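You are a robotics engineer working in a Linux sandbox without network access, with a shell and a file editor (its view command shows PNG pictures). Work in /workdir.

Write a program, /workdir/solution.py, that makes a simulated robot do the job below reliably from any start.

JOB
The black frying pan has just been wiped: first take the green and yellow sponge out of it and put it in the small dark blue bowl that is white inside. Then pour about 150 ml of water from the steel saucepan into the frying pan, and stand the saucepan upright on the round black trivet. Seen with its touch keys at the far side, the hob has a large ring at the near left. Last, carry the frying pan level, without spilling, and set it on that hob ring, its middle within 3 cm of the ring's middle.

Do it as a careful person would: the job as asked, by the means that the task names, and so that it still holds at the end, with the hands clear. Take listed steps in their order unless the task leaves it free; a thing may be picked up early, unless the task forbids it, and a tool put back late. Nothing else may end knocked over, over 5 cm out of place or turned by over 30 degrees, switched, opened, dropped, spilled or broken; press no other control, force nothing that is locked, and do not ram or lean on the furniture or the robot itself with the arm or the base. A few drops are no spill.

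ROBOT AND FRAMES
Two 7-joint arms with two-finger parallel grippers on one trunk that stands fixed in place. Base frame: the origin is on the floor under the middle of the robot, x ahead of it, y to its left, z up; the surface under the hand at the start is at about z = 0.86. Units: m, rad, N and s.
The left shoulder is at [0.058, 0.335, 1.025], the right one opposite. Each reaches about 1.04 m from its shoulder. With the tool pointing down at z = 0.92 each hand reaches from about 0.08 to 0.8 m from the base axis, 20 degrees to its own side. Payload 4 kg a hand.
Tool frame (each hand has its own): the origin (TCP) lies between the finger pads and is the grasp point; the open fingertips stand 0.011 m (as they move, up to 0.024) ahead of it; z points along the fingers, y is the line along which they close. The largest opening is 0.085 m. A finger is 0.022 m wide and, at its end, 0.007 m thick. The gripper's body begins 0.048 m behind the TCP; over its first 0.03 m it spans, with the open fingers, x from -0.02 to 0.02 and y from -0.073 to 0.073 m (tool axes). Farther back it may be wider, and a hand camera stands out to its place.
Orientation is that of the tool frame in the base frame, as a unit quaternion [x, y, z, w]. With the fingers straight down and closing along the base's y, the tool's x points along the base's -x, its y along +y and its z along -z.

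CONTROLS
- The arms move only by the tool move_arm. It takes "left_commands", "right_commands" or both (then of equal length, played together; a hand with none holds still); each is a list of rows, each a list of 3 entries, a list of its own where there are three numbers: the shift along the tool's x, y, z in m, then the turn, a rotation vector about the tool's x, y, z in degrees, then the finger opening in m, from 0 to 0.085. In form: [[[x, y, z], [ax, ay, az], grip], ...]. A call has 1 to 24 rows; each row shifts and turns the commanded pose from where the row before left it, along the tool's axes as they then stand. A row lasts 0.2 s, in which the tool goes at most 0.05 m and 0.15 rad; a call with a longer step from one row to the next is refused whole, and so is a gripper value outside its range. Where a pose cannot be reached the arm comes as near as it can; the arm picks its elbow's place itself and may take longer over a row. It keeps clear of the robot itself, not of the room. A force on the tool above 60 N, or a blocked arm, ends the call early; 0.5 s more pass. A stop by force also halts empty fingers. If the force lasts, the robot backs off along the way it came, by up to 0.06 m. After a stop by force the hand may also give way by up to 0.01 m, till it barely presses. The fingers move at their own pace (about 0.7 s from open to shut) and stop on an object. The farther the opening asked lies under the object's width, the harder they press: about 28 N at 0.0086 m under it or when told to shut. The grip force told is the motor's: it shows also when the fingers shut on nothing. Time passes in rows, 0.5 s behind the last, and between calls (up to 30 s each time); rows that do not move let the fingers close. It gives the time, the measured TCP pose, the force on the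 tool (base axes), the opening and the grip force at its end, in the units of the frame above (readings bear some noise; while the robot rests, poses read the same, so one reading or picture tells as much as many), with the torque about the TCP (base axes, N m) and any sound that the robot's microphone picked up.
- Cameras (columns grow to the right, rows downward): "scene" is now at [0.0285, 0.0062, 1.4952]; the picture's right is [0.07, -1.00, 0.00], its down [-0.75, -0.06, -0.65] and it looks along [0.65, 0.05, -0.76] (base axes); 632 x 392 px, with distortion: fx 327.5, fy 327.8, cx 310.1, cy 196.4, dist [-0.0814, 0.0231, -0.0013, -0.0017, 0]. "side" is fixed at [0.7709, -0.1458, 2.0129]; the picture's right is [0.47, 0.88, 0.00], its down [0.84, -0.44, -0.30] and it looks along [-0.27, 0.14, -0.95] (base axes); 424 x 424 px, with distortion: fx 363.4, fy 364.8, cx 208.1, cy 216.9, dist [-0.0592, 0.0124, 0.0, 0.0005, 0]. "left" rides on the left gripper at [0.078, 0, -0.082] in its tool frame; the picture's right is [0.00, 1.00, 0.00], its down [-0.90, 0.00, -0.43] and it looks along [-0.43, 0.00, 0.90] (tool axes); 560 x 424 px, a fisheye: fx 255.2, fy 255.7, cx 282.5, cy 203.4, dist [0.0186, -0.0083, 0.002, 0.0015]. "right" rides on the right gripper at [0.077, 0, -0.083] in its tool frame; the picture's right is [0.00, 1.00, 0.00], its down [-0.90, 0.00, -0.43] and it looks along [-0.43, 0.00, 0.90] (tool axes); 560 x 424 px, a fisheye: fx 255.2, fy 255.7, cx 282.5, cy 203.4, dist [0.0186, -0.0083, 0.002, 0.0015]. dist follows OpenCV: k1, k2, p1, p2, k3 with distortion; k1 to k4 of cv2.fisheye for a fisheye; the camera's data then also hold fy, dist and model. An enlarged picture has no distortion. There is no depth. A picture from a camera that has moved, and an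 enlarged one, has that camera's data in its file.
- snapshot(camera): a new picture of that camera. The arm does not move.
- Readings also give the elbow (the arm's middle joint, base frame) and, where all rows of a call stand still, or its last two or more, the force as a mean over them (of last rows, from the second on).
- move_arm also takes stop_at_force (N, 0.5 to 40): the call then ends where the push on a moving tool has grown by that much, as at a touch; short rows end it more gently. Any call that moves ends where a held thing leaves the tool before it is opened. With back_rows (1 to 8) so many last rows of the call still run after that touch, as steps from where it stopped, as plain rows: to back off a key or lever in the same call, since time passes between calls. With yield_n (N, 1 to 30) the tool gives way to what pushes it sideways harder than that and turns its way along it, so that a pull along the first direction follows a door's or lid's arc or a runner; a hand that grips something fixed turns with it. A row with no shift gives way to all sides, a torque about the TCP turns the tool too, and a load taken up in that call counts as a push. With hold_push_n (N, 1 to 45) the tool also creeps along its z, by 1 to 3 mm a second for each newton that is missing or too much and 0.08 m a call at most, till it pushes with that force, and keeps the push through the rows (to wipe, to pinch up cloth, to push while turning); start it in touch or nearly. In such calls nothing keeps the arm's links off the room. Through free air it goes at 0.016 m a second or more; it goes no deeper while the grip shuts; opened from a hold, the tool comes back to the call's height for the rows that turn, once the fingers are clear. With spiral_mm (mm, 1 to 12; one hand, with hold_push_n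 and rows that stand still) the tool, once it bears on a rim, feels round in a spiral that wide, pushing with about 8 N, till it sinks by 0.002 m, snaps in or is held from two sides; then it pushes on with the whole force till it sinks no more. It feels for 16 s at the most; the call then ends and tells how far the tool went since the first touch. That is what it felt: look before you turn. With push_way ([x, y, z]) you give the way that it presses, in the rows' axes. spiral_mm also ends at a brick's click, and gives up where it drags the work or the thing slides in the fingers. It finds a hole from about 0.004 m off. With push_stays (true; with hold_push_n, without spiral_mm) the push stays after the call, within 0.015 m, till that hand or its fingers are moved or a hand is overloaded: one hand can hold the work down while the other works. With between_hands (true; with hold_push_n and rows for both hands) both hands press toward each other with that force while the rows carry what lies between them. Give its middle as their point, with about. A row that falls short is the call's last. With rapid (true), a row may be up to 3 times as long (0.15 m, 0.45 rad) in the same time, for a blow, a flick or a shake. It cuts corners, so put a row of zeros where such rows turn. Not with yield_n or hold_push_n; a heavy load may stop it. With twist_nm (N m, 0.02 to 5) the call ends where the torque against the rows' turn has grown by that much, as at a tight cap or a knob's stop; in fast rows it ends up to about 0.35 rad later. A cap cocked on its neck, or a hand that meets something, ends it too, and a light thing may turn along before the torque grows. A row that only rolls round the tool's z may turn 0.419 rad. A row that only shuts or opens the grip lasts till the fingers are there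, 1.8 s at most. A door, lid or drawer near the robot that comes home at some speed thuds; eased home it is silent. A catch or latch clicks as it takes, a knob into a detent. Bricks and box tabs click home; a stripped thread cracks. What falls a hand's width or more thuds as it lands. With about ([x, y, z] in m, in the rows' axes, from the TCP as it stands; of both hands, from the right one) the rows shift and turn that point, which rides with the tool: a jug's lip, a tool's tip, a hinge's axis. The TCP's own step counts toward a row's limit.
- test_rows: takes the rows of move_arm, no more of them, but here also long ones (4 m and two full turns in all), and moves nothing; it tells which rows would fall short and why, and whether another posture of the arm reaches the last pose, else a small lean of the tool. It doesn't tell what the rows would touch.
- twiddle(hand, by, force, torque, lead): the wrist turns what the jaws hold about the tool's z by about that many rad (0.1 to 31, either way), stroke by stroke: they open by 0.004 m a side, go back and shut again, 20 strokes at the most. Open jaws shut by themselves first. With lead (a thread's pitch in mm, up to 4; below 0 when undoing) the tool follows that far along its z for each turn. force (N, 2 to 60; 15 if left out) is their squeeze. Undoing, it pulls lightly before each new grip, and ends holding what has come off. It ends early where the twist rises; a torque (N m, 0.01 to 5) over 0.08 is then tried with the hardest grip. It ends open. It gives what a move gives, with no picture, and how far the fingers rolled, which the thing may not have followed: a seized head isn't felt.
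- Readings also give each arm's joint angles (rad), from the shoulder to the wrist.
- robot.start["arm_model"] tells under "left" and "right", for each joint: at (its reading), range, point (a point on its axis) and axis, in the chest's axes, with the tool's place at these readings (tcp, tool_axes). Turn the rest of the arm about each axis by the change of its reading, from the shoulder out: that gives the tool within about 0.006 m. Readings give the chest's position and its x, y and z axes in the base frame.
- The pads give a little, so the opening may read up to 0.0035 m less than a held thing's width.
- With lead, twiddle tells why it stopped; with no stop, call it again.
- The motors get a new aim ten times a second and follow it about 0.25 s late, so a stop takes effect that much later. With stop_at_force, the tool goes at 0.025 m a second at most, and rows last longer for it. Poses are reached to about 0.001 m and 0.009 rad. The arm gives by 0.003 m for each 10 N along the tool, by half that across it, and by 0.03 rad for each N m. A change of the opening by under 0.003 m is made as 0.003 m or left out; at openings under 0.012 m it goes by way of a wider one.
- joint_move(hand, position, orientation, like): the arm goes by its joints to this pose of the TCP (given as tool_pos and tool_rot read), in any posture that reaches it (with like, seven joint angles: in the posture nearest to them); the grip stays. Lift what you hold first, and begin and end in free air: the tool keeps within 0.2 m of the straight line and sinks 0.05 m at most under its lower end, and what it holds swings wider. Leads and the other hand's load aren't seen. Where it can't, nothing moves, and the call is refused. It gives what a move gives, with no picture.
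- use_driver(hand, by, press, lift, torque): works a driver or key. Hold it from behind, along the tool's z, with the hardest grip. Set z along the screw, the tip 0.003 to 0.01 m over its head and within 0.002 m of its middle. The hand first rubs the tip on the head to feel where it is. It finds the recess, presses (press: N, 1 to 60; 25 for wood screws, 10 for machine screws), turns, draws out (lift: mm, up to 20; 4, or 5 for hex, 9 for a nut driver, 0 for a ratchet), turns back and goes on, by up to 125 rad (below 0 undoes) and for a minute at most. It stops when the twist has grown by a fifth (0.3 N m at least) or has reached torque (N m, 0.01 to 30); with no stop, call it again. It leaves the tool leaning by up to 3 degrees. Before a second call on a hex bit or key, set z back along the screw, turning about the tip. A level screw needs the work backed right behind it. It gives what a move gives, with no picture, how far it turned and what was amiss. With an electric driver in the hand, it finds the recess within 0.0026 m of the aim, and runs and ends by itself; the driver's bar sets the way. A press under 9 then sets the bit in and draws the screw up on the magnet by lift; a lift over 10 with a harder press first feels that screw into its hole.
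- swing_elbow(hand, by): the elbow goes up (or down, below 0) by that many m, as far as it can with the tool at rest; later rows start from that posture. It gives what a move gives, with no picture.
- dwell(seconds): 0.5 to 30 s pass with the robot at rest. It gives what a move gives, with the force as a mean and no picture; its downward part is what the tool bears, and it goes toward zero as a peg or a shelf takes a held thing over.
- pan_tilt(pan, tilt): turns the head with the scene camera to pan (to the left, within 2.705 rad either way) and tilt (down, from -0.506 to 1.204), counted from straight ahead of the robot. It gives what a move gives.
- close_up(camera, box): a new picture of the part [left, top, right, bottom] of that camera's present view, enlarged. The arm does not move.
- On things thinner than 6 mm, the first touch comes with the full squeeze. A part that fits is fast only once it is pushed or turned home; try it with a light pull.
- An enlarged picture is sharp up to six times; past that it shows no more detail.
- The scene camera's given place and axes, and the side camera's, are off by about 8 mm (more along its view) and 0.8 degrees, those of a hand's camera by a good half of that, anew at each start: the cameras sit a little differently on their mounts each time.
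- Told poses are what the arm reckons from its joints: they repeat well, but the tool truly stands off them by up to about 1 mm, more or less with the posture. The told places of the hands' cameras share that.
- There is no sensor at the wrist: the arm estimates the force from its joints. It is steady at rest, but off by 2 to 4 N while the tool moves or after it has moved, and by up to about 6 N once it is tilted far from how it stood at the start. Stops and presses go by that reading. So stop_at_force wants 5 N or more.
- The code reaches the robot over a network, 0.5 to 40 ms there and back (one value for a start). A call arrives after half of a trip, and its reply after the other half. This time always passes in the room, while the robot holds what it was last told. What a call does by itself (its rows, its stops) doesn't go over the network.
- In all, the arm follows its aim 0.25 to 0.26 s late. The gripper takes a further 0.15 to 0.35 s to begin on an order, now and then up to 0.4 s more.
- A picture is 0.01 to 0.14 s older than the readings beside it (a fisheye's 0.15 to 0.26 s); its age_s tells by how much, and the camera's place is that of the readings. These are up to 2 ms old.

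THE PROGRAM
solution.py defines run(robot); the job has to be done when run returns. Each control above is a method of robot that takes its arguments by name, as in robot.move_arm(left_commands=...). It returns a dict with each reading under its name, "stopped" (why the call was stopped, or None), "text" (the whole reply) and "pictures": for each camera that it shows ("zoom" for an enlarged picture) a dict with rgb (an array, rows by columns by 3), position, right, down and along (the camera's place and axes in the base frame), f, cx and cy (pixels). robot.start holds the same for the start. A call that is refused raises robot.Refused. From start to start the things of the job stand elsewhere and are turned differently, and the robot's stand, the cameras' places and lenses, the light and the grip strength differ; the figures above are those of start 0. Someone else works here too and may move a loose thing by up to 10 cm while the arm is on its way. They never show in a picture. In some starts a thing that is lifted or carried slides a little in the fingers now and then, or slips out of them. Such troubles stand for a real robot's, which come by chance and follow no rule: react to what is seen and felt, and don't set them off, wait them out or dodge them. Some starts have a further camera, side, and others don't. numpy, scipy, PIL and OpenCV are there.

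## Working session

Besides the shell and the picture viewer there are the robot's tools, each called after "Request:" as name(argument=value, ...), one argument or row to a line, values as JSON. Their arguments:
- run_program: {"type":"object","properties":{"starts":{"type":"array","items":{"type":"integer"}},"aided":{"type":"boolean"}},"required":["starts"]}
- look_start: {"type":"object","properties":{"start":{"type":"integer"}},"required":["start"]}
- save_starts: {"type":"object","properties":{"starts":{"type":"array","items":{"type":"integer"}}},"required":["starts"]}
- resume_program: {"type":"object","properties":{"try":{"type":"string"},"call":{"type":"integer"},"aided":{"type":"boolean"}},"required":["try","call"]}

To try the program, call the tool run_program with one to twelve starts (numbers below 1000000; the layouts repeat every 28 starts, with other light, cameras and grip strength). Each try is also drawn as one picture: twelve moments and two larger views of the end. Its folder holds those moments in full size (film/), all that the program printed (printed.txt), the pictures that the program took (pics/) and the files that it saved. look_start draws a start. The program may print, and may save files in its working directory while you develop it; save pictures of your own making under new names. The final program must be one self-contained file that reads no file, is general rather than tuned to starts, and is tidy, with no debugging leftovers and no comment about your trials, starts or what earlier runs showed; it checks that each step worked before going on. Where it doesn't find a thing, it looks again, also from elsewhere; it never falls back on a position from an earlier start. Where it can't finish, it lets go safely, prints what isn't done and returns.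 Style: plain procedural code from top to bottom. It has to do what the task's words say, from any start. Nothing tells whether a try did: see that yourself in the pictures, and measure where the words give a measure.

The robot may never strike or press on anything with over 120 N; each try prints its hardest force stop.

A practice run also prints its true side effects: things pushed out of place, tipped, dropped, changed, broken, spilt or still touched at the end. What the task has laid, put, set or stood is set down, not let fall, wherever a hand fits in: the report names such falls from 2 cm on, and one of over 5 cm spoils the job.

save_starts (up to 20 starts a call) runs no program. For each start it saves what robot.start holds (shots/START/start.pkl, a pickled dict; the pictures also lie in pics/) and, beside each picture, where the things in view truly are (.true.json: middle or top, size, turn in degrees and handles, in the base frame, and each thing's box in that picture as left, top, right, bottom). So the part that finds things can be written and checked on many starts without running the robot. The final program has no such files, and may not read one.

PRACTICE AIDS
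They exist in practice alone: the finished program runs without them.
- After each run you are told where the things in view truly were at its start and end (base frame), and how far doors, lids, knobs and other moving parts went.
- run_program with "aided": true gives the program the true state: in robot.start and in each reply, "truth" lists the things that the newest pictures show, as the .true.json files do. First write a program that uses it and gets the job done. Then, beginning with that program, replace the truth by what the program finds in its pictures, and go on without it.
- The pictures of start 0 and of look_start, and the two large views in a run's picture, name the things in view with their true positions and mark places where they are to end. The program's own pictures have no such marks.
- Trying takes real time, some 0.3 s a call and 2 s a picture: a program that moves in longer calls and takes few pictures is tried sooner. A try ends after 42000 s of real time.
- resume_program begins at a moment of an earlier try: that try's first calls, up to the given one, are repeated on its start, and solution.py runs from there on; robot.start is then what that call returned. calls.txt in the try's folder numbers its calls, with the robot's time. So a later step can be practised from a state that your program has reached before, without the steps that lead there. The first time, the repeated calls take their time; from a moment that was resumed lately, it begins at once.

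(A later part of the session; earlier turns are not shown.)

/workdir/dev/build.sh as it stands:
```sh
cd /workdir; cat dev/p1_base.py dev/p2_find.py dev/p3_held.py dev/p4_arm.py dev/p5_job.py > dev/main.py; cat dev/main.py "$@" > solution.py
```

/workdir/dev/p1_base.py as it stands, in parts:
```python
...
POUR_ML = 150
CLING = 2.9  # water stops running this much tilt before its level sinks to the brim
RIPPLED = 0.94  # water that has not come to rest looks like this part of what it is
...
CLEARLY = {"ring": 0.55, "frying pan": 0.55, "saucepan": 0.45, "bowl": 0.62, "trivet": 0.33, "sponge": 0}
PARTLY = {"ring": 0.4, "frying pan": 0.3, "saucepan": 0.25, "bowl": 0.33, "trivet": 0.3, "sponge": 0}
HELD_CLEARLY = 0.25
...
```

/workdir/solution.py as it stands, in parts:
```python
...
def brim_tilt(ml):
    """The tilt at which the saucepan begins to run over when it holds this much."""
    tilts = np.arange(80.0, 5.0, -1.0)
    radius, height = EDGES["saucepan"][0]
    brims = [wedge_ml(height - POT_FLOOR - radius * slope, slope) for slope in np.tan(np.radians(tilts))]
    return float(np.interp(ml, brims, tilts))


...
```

```bash
cd /workdir && cat dev/p5_job.py
```

```text
# ---------------------------------------------------------------- looking

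def spot_in(bot, cam, name, near, within, least, by_looks):
    """Find the named thing in the picture and note where it is and which way it faces; tells if it was seen."""
    if name == "sponge":
        found = sponge_in(cam, near, within)
        if found:
            bot.place[name], bot.facing[name] = found
        return found is not None
    others = [bot.place[other] for other in ("frying pan", "saucepan", "bowl") if other != name and other in bot.place]
    spots = [spot for score, spot in round_things(cam, name, near, within, by_looks)
             if score > least and (name in ("ring", "trivet") or all(apart(spot, other) > 0.12 for other in others))]
    if not spots:
        return False
    # The hob has two large rings: with its keys at the far side, the one asked for is the nearer and farther left.
    bot.place[name] = max(spots, key=lambda spot: spot[1] - spot[0]) if name == "ring" else spots[0]
    return True


def note_handle(bot, cam, name):
    """Add this picture's evidence for the handle's direction to what is left of the earlier pictures'."""
    bot.evidence[name] = 0.5 * bot.evidence.get(name, 0) + handle_scores(cam, name, bot.place[name])
    bot.facing[name] = float(bot.evidence[name].argmax())


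def views(bot):
    """Pictures of the whole counter, from one place after another."""
    park_both(bot)
    for pan in (-0.05, -0.45, 0.35):
        bot.now = bot.robot.pan_tilt(pan=pan, tilt=0.87)
        yield picture(bot, "scene")
    for hand, x, y in (("right", 0.66, -0.25), ("left", 0.48, 0.05), ("right", 0.28, -0.3), ("left", 0.3, 0.3)):
        pose = shift([x, y, 1.15]) @ turn("y", -25) @ turn("x", 180)
        swing_to(bot, hand, pose, joint_room(bot.arm[hand], [pose])[1])
        cam = picture(bot, hand)
        park(bot, hand)
        yield cam


def survey(bot, names):
    """Find these things anew, with both hands out of the way."""
    missing = list(names)
    near = {name: np.array([0.6, 0.0, FOOT.get(name, HOB + 0.006 + SPONGE_HEIGHT)]) for name in names}
    for name in names:
        near[name][2] = bot.place.pop(name, near[name])[2]
    for cam in views(bot):
        for name in list(missing):
            if spot_in(bot, cam, name, near[name], 0.7, CLEARLY[name], True):
                missing.remove(name)
                if name in HANDLE:
                    bot.evidence.pop(name, None)
                    note_handle(bot, cam, name)
        if not missing:
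            return
    raise RuntimeError("cannot find the " + " or the ".join(missing))


def look_again(bot, camera, name, with_handle=False):
    """Look for a thing around its last place; gives how far it is from there, or None if it isn't seen."""
    before, cam = bot.place[name], picture(bot, camera)
    if not spot_in(bot, cam, name, before, 0.14, PARTLY[name], camera == "scene"):
        return None
    if with_handle and name in HANDLE:
        note_handle(bot, cam, name)
    return apart(bot.place[name], before)


def has_moved(bot, camera, name, least):
    """Whether a thing that the load may hide shows well off its place; only then is the new place kept."""
    before = bot.place[name]
    spot_in(bot, picture(bot, camera), name, before, 0.14, least, camera == "scene")
    moved = apart(bot.place[name], before) > 0.035
    if not moved:
        bot.place[name] = before
    return moved


def look_down(bot, hand, name):
    """Bring the empty hand over a thing to see more exactly where it is."""
    arm = bot.arm[hand]
    pose = hovering(arm, shift(bot.place[name]) @ turn("x", 180))
    swing_to(bot, hand, pose, joint_room(arm, [pose])[1])
    if look_again(bot, hand, name) is None:
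        raise RuntimeError("the %s is not where it was" % name)


# ---------------------------------------------------------------- taking and putting down

def back_off(pose, distance):
    return pose @ shift([0, 0, -distance])


def holding(bot, hand):
    return hand in bot.load and bot.now[hand + "_width"] > 0.001 and bot.now[hand + "_grasp_force"] > 1.5


def check_grips(bot):
    for hand, load in bot.load.items():
        if not holding(bot, hand):
            raise RuntimeError("the %s is not in the fingers" % load.name)


def close_on(bot, name, plan, shut):
    """Go the last bit of the way to the grasp and close the fingers."""
    hand, opening = plan.hand, bot.grip[plan.hand]
    if feel_to(bot, hand, plan.grasp, 12) and separation(bot.aim[hand], plan.grasp)[0] > 0.008:
        raise RuntimeError("the fingers met something above the %s" % name)
    set_grip(bot, hand, shut)
    bot.load[hand] = SimpleNamespace(name=name, plan=plan, hold=plan.hold, opening=opening, way_back=[])
    check_grips(bot)


def take(bot, name, route, choices, opening, shut):
    """Come over the thing, follow it if it has been moved, and close the fingers on it."""
    for _ in range(4):
        plan = choose(bot, route, choices)
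        if plan is None:
            raise RuntimeError("the %s is out of reach" % name)
        hand, expected = plan.hand, plan.grasp
        for idle in set(HANDS) - {hand, *bot.load}:
            park(bot, idle)
        swing_to(bot, hand, plan.path[0], plan.joints)
        if look_again(bot, hand, name, with_handle=True) is None:
            raise RuntimeError("the %s is not where it was" % name)
        plan = choose(bot, route, [plan.choice], from_here=True)
        if plan is None or separation(plan.grasp, expected)[0] > 0.05 or separation(plan.grasp, expected)[1] > 25:
            continue
        bot.grip[hand] = opening
        move(bot, hand, plan.path[1])
        moved = look_again(bot, hand, name)
        if moved is not None and moved < 0.015:
            break
        move(bot, hand, plan.path[0])
    else:
        raise RuntimeError("the %s does not stay in one place" % name)
    close_on(bot, name, plan, shut)
    return plan


def take_vessel(bot, name, route, choices, opening):
    """Pinch the vessel's wall. Its place is known while it still stands, which shows how far the hand's camera is off."""
    plan = take(bot, name, route, choices, opening, 0.0)
    tool = tool_pose(bot, plan.hand)
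    seen = fit_held(picture(bot, plan.hand), tool, name, plan.start, PLAY["standing"])[0]
    bot.load[plan.hand].camera_error = np.linalg.solve(tool, (plan.start - seen) @ plan.hold)[:3, 3]
    return plan


def carry(bot, hand, goal, speed):
    """Move the load to its goal pose and check that it is still held."""
    move(bot, hand, goal, speed, bot.load[hand].hold)
    check_grips(bot)


def check_hold(bot, hand, wait=0.5):
    """See how the vessel hangs in the fingers, so that later moves allow for sag and sliding; gives its water."""
    load, aim = bot.load[hand], bot.aim[hand]
    for seconds in (wait, 2, 2):
        bot.now = bot.robot.dwell(seconds=seconds)
        check_grips(bot)
        cam, tool = picture(bot, hand), tool_pose(bot, hand)
        cam["position"] = cam["position"] + tool[:3, :3] @ load.camera_error
        pose, score, ml = fit_held(cam, tool, load.name, aim @ np.linalg.inv(load.hold), PLAY[load.name])
        if score > HELD_CLEARLY:
            break
    else:
        raise RuntimeError("cannot make out the %s in the fingers" % load.name)
    slid = -np.linalg.solve(pose @ load.plan.hold, tool)[2, 3]
    sagged = back_off(np.linalg.solve(pose, aim), -slid) if load.name == "saucepan" else load.plan.hold
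    load.hold = back_off(sagged, max(slid, 0))
    if slid > SLIDE_LIMIT[load.name] or separation(load.hold, load.plan.hold)[1] > 10:
        raise RuntimeError("the %s has slid too far in the fingers" % load.name)
    return ml


def lift(bot, hand, goal):
    carry(bot, hand, goal, 0.03)
    check_hold(bot, hand)


def creep(bot, hand, goal):
    """Carry the vessel slowly to its goal, a stretch at a time; after each, or at a jolt, see how it hangs."""
    load, jolts = bot.load[hand], 0
    while jolts < 3:
        start = bot.aim[hand] @ np.linalg.inv(load.hold)
        distance, angle = separation(start, goal)
        stretches = int(max(distance / 0.08, angle / 60)) + 1
        jolted = feel_to(bot, hand, between(start, goal, 1 / stretches), 8, load.hold)
        check_hold(bot, hand)
        if stretches == 1 and not jolted:
            return
        jolts += jolted
    raise RuntimeError("something is in the way of the %s" % load.name)


def carry_back(bot, hand):
    """Take the load back to where it can be lowered."""
    while holding(bot, hand) and bot.load[hand].way_back:
        carry(bot, hand, bot.load[hand].way_back.pop(), 0.04)


def lower_load(bot, hand):
    """Lower the load until something bears it."""
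    if holding(bot, hand):
        depth = bot.aim[hand][2, 3] - bot.load[hand].plan.grasp[2, 3] + 0.03
        feel_to(bot, hand, shift(-depth * UP) @ bot.aim[hand], 9)


def let_go(bot, hand):
    """Open the fingers and draw the hand back and up."""
    if hand in bot.load:
        set_grip(bot, hand, bot.load.pop(hand).opening)
    if bot.aim[hand][2, 3] < HOVER - 0.04:
        move(bot, hand, pulled_in(bot.arm[hand], back_off(bot.aim[hand], 0.06)), 0.06)
        move(bot, hand, hovering(bot.arm[hand], bot.aim[hand]))


def set_down(bot, hand, goal):
    """Lower the vessel onto its goal, let go, and check that it stands there."""
    load = bot.load[hand]
    lower_load(bot, hand)
    if bot.aim[hand][2, 3] > (goal @ load.hold)[2, 3] + 0.016:
        raise RuntimeError("something is under the %s" % load.name)
    for each in team(bot, hand):
        let_go(bot, each)
    bot.place[load.name] = goal[:3, 3]
    off = look_again(bot, hand, load.name)
    if off is None or off > 0.025:
        raise RuntimeError("the %s does not stand where it should" % load.name)


# ---------------------------------------------------------------- the sponge

def sponge_route(bot, hand, side, pick_lean, drop_lean, swing):
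    """Take the sponge across its width and put it into the bowl end first, as it is too long to lie flat there."""
    arm, bowl = bot.arm[hand], bot.place["bowl"]
    facing = bot.facing["sponge"] + 180 * round((side - bot.facing["sponge"]) / 180)
    sponge = shift(bot.place["sponge"]) @ turn("z", facing)
    grasp = sponge @ shift([0.015, 0, -0.009]) @ turn("y", -pick_lean) @ turn("x", 180)
    way = azimuth(bowl - arm.shoulder) + swing
    drop = shift(bowl + 0.012 * heading(way) + 0.083 * UP) @ turn("z", way) @ turn("y", -drop_lean) @ turn("x", 180)
    stand_off = shift(bowl - 0.15 * heading(way) + 0.18 * UP) @ turn("z", way) @ turn("y", -32) @ turn("x", 180)
    stand_off = pulled_in(arm, stand_off)
    above = shift(0.07 * UP - 0.01 * heading(way)) @ drop
    path = [hovering(arm, grasp), back_off(grasp, 0.045), grasp, pulled_in(arm, shift(0.11 * UP) @ grasp),
            stand_off, above, drop]
    cost = abs(pick_lean) / 40 + abs(drop_lean - pick_lean - 55) / 30 + abs(swing) / 60
    cost += crowding(bot, [grasp, between(stand_off, above, 0.5), drop], ["saucepan"])
    cost += crowding(bot, [drop], ["frying pan"])
    return SimpleNamespace(hand=hand, path=path, cost=cost, grasp=grasp, hold=np.eye(4))


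def sponge_offset(bot, hand):
    """Where the sponge lies between the fingers, along the tool's y."""
    cam = picture(bot, hand)
    columns = np.nonzero(np.logical_or(*sponge_colours(cam)))[1]
    if len(columns) < 2000:
        raise RuntimeError("the sponge is not between the fingers")
    return 0.13 * (np.median(columns) - cam["cx"]) / cam["f"]


def release_sponge(bot, hand):
    """Open the fingers; if the sponge clings to one of them, draw that one away from it before leaving."""
    middle = sponge_offset(bot, hand)
    set_grip(bot, hand, bot.load.pop(hand).opening)
    for _ in range(4):
        offset = np.clip(sponge_offset(bot, hand) - middle, -0.01, 0.01)
        if abs(offset) < 0.004:
            break
        move(bot, hand, bot.aim[hand] @ shift([0, offset, 0]), 0.03)
    let_go(bot, hand)


def sponge_is_in_bowl(bot, cam):
    mouth = project(cam, bot.place["bowl"] + disc(0.04, EDGES["bowl"][0][1]))
    return sample(np.logical_or(*sponge_colours(cam)).astype(np.float32), mouth).mean() > 0.25


def sponge_to_bowl(bot):
    survey(bot, ["frying pan", "saucepan", "bowl"])
    if sponge_is_in_bowl(bot, picture(bot, "scene")):
        return
    survey(bot, ["sponge"])
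    in_pan = apart(bot.place["sponge"], bot.place["frying pan"]) < 0.1
    bot.place["sponge"][2] = (HOB + 0.006 if in_pan else COUNTER) + SPONGE_HEIGHT
    facing = bot.facing["sponge"]
    choices = list(product(HANDS, (facing, facing + 180), (0, -12, 12, 25), (35, 45, 55, 65), (0, -25, 25)))
    plan = take(bot, "sponge", sponge_route, choices, 0.085, 0.048)
    hand, (_, free, _, raised, stand_off, _, _) = plan.hand, plan.path
    bot.load[hand].way_back = [free, raised, stand_off]
    carry(bot, hand, free, 0.08)
    carry(bot, hand, raised, 0.08)
    for _ in range(3):
        carry(bot, hand, sponge_route(bot, *plan.choice).path[4], 0.12)
        if look_again(bot, hand, "bowl") is None:
            raise RuntimeError("the bowl is not where it was")
        above, drop = sponge_route(bot, *plan.choice).path[5:]
        carry(bot, hand, above, 0.08)
        if not has_moved(bot, hand, "bowl", 0.5):
            break
    else:
        raise RuntimeError("the bowl does not stay in one place")
    feel_to(bot, hand, drop, 8)
    release_sponge(bot, hand)
    if not any(sponge_is_in_bowl(bot, cam) for cam in views(bot)):
        raise RuntimeError("the sponge did not stay in the bowl")


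# ---------------------------------------------------------------- the two pans

def pinch(radius, height, side, lean, slant):
    """The tool's pose on a vessel's wall, in the vessel's frame, whose x points at the grip."""
    return shift([radius, 0, height]) @ turn("y", slant) @ turn("x", lean) @ turn("z", 90 * side) @ turn("x", 180)


def pan_pinch(bot, hand, start, goal, around, side):
    """Pinch the frying pan's slanting wall and keep it level from start to goal."""
    arm, hold = bot.arm[hand], turn("z", around) @ pinch(0.112, 0.033, side, 0, 32)
    grasp = start @ hold
    path = [hovering(arm, back_off(grasp, 0.1)), back_off(grasp, 0.045), grasp, goal @ hold,
            hovering(arm, back_off(goal @ hold, 0.06))]
    cost = crowding(bot, [grasp], ["saucepan", "bowl"])
    return SimpleNamespace(hand=hand, path=path, cost=cost, grasp=grasp, hold=hold, start=start, goal=goal)


def pan_route(bot, offset, side, spin):
    """The left hand's way with the frying pan to the ring, from a grip near the handle."""
    facing = bot.facing["frying pan"] + offset
    start, goal = shift(bot.place["frying pan"]) @ turn("z", facing), shift(bot.place["ring"]) @ turn("z", facing + spin)
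    plan = pan_pinch(bot, "left", start, goal, 0, side)
    plan.cost += (abs(offset) - 35) / 25 + abs(spin) / 40 + abs(facing - 95) / 60
    return plan


def helping_route(bot, around, side):
    """The right hand's way, from a grip across from the left one."""
    left = bot.load["left"].plan
    plan = pan_pinch(bot, "right", left.start, left.goal, around, side)
    plan.cost += abs(around - 180) / 40
    return plan


def take_pan(bot):
    return take_vessel(bot, "frying pan", pan_route, list(product((35, 50, -35), (1, -1), (0, -30, 30))), 0.035).start


def lend_right_hand(bot):
    plan = choose(bot, helping_route, product(range(120, 241, 20), (1, -1)))
    if plan is None:
        raise RuntimeError("the frying pan is out of the right hand's reach")
    swing_to(bot, "right", plan.path[0], plan.joints)
    bot.grip["right"] = 0.03
    move(bot, "right", plan.path[1])
    close_on(bot, "frying pan", plan, 0.0)
    return plan


def move_pan(bot, start, goal):
    """Carry the frying pan level and low, to just above its goal."""
    lift(bot, "left", shift(0.018 * UP) @ start)
    creep(bot, "left", shift(0.018 * UP) @ goal)


def pouring_place(bot):
    """A place for the frying pan on the hob's right half, near enough for the right hand to pour into it."""
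    shoulder, y = bot.arm["right"].shoulder, bot.place["ring"][1] - RING_SPACING
    farthest = shoulder[0] + np.sqrt(max(0.585 ** 2 - (y - shoulder[1]) ** 2, 0))
    return np.array([max(min(farthest, bot.place["frying pan"][0]), bot.place["ring"][0]), y, HOB])


def tilted(pan, way, tilt, along=0.025, height=0.905):
    """The saucepan tilted away from its grip; its heel, from which it may drip, is over the frying pan's right half."""
    heel = np.r_[pan[:2], height] + along * heading(way) + 0.045 * heading(way - 90)
    return shift(heel) @ turn("z", way) @ turn("y", -tilt) @ shift([0.0855, 0, 0])


def way_in(pan, way):
    """The saucepan's poses from beside the frying pan to half tilted above it."""
    beside = shift(np.r_[pan[:2], CARRY_HEIGHT] + 0.24 * heading(-80)) @ turn("z", way)
    return [beside, shift(0.03 * UP) @ beside, tilted(pan, way, 28, 0, 0.938)]


def saucepan_route(bot, offset, side, lean, swing):
    """Pinch the rim near the handle, where the weight turns the saucepan least, and pour over the far side.

    A lean below zero lowers the hand's camera, which then sees less of the water.
    """
    arm, pan = bot.arm["right"], bot.place["frying pan"]
    pot = shift(bot.place["saucepan"]) @ turn("z", bot.facing["saucepan"] + offset)
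    grasp, hold = pot @ pinch(0.0845, 0.068, side, side * lean, 0), pinch(0.0845, 0.068, side, side * lean, POT_SAG)
    way = azimuth(pan - arm.shoulder) + swing
    lifted = shift((CARRY_HEIGHT - pot[2, 3]) * UP) @ pot
    loaded = [lifted, *way_in(pan, way), tilted(pan, way, 36), tilted(pan, way, 66)]
    path = [hovering(arm, grasp), back_off(grasp, 0.05), grasp] + [pose @ hold for pose in loaded]
    cost = (abs(offset) - 35) / 25 + max(lean / 30, -lean / 8) + abs(swing) / 40
    cost += separation(lifted, loaded[1])[1] / 400 + crowding(bot, [grasp], ["frying pan", "bowl"])
    cost += 50 * max(0, *(np.linalg.norm(wrist_offset(arm, pose)) - REACH + 0.02 for pose in path[2:]))
    return SimpleNamespace(hand="right", path=path, cost=cost, grasp=grasp, hold=hold, start=pot, lifted=lifted, way=way)


def take_saucepan(bot):
    on_trivet = apart(bot.place["saucepan"], bot.place["trivet"]) < EDGES["trivet"][0][0]
    bot.place["saucepan"][2] = TRIVET_TOP if on_trivet else COUNTER
    choices = list(product((-35, 35, -50, 50, -70, 70), (1, -1), (0, 12, 24, -12), (0, -20, 20)))
    plan = take_vessel(bot, "saucepan", saucepan_route, choices, 0.04)
    lift(bot, "right", plan.lifted)
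    return plan.way


def trivet_route(bot, handle):
    load = bot.load["right"]
    goal = shift(np.r_[bot.place["trivet"][:2], TRIVET_TOP]) @ turn("z", handle + load.plan.choice[0])
    above = shift((CARRY_HEIGHT - TRIVET_TOP) * UP) @ goal
    path = [bot.aim["right"], above @ load.hold, hovering(bot.arm["right"], goal @ load.hold)]
    return SimpleNamespace(hand="right", path=path, cost=abs(handle + 25) / 60, above=above, goal=goal)


def water_ml(bot, wait):
    """The water in the held saucepan: the lower of two looks, since a fit that goes astray reads high."""
    return min(check_hold(bot, "right", wait), check_hold(bot, "right"))


def pour(bot, pan, way):
    """Tilt the saucepan slowly until it holds POUR_ML less than it did at first; gives what has been poured."""
    ready = way_in(pan, way)[2]
    carry(bot, "right", ready, 0.06)
    water, beyond = water_ml(bot, 1) / RIPPLED, CLING
    for _ in range(3):
        carry(bot, "right", tilted(pan, way, brim_tilt(water) - 4), 0.03)
        water = min(water_ml(bot, 1) / RIPPLED, water + 20)  # the level reads best near the brim
        if bot.keep_ml is None:
            bot.keep_ml = water - POUR_ML
        carry(bot, "right", tilted(pan, way, brim_tilt(bot.keep_ml) + beyond), 0.006)
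        bot.now, steepest = bot.robot.dwell(seconds=1.5), bot.aim["right"]
        carry(bot, "right", ready, 0.04)
        water = water_ml(bot, 3)
        if water < bot.keep_ml + 15:
            break
        reached = np.degrees(np.arccos((steepest @ np.linalg.inv(bot.load["right"].hold))[2, 2]))
        beyond = min(reached - brim_tilt(water), beyond + 3)
    return bot.keep_ml + POUR_ML - water


def find_places(bot):
    survey(bot, ["ring", "trivet"])
    look_down(bot, "right", "trivet")
    look_down(bot, "left", "ring")


def pour_water(bot):
    """The left hand steadies the frying pan and raises its side a little, so that the stream runs into a pool."""
    survey(bot, ["frying pan", "saucepan"])
    level, place = take_pan(bot), pouring_place(bot)
    if apart(place, bot.place["frying pan"]) > 0.03:
        start, level = level, shift(place - level[:3, 3]) @ level
        move_pan(bot, start, level)
        carry(bot, "left", level, 0.02)
        bot.place["frying pan"] = place
    bot.load["left"].plan.start = level
    pan, way = bot.place["frying pan"], take_saucepan(bot)
    beside, raised, ready = way_in(pan, way)
    creep(bot, "right", beside)
    bot.load["left"].way_back = [level]
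    lift(bot, "left", level @ shift([-0.096, 0, 0.002]) @ turn("y", -PAN_TILT) @ shift([0.096, 0, 0]))
    lift(bot, "right", raised)
    bot.load["right"].way_back = [beside, raised, ready]
    poured = pour(bot, pan, way)
    print("Poured %.0f ml." % poured)
    carry(bot, "left", bot.load["left"].way_back.pop(), 0.012)
    carry_back(bot, "right")
    if poured < POUR_ML - 25:
        raise RuntimeError("too little water came")


def saucepan_to_trivet(bot):
    if "right" not in bot.load:
        survey(bot, ["frying pan", "saucepan"])
        take_saucepan(bot)
    has_moved(bot, "scene", "trivet", CLEARLY["trivet"])
    for _ in range(3):
        plan = choose(bot, trivet_route, product(range(-100, 81, 15)), from_here=True)
        if plan is None:
            raise RuntimeError("the trivet is out of reach")
        creep(bot, "right", plan.above)
        if not has_moved(bot, "scene", "trivet", CLEARLY["trivet"]):
            break
    else:
        raise RuntimeError("the trivet does not stay in one place")
    set_down(bot, "right", plan.goal)
    bot.facing["saucepan"] = plan.choice[0]


def pan_to_ring(bot):
    """With water in it the frying pan droops in one hand, so both carry it."""
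    if "left" not in bot.load:
        survey(bot, ["frying pan"])
        take_pan(bot)
    plan = lend_right_hand(bot)
    move_pan(bot, plan.start, plan.goal)
    set_down(bot, "left", plan.goal)


# ---------------------------------------------------------------- the job

def attempt(bot, what, action, *arguments):
    """Do the action; if it goes wrong, say why and give False."""
    try:
        action(bot, *arguments)
    except (RuntimeError, bot.robot.Refused) as trouble:
        print("While %s: %s." % (what, trouble))
        return False
    return True


def run(robot):
    bot = SimpleNamespace(robot=robot, now=robot.start, place={}, facing={}, evidence={}, load={}, keep_ml=None,
                          grip=dict.fromkeys(HANDS, 0.085), arm={hand: arm_model(robot.start, hand) for hand in HANDS})
    bot.aim = {hand: tool_pose(bot, hand) for hand in HANDS}
    steps = [("putting the sponge in the bowl", sponge_to_bowl),
             ("finding the trivet and the ring", find_places),
             ("pouring the water", pour_water),
             ("standing the saucepan on the trivet", saucepan_to_trivet),
             ("setting the frying pan on the ring", pan_to_ring)]
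    tries = 0
    while steps and tries < 8:
        if attempt(bot, *steps[0]):
            steps, tries = steps[1:], 0
        else:
            tries += 1
            for hand, action in product(("right", "left"), (carry_back, lower_load, let_go)):
                attempt(bot, "letting go", action, hand)
    attempt(bot, "clearing the hands", park_both)
    print("Not done: %s." % "; ".join(what for what, _ in steps) if steps else "The job is done.")
```

```bash
cd /workdir && sed -i 's/"bowl": 0.33, "trivet": 0.3, "sponge": 0}/"bowl": 0.33, "trivet": 0.2, "sponge": 0}/; s/^CLING = 2.9 /CLING = 3.1 /' dev/p1_base.py && sh dev/build.sh && grep -n "^PARTLY\|^CLING" solution.py && wc -l solution.py && awk 'length>123' solution.py | wc -l && (python3 -m pyflakes solution.py 2>&1 | head) ; python3 - <<'E'
import ast,re,sys
sys.path.insert(0,'/workdir')
src=open('/workdir/solution.py').read()
t=ast.parse(src)
names=[]
for n in t.body:
    if isinstance(n,ast.FunctionDef): names.append(n.name)
    elif isinstance(n,ast.Assign):
        for x in n.targets:
            names+= [e.id for e in (x.elts if isinstance(x,ast.Tuple) else [x])]
print([n for n in names if len(re.findall(r'\b'+n+r'\b',src))<2])
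import solution as s
for ml in (100,150,200,250,300,350,400): print(ml, round(s.brim_tilt(ml),2), round(10/(s.brim_tilt(ml)-s.brim_tilt(ml+10)),1),'ml/deg')
print(re.findall(r'open\(|truth|pickle',src))
E
tail -5 solution.py; rm -rf __pycache__
```

```text
17:CLING = 3.1  # water stops running this much tilt before its level sinks to the brim
36:PARTLY = {"ring": 0.4, "frying pan": 0.3, "saucepan": 0.25, "bowl": 0.33, "trivet": 0.2, "sponge": 0}
1075 solution.py
0
python3.13: No module named pyflakes
[]
100 65.59 8.4 ml/deg
150 60.13 10.4 ml/deg
200 55.64 12.3 ml/deg
250 51.82 14.3 ml/deg
300 48.51 16.3 ml/deg
350 45.61 18.4 ml/deg
400 43.03 21.0 ml/deg
[]
            tries += 1
            for hand, action in product(("right", "left"), (carry_back, lower_load, let_go)):
                attempt(bot, "letting go", action, hand)
    attempt(bot, "clearing the hands", park_both)
    print("Not done: %s." % "; ".join(what for what, _ in steps) if steps else "The job is done.")
```

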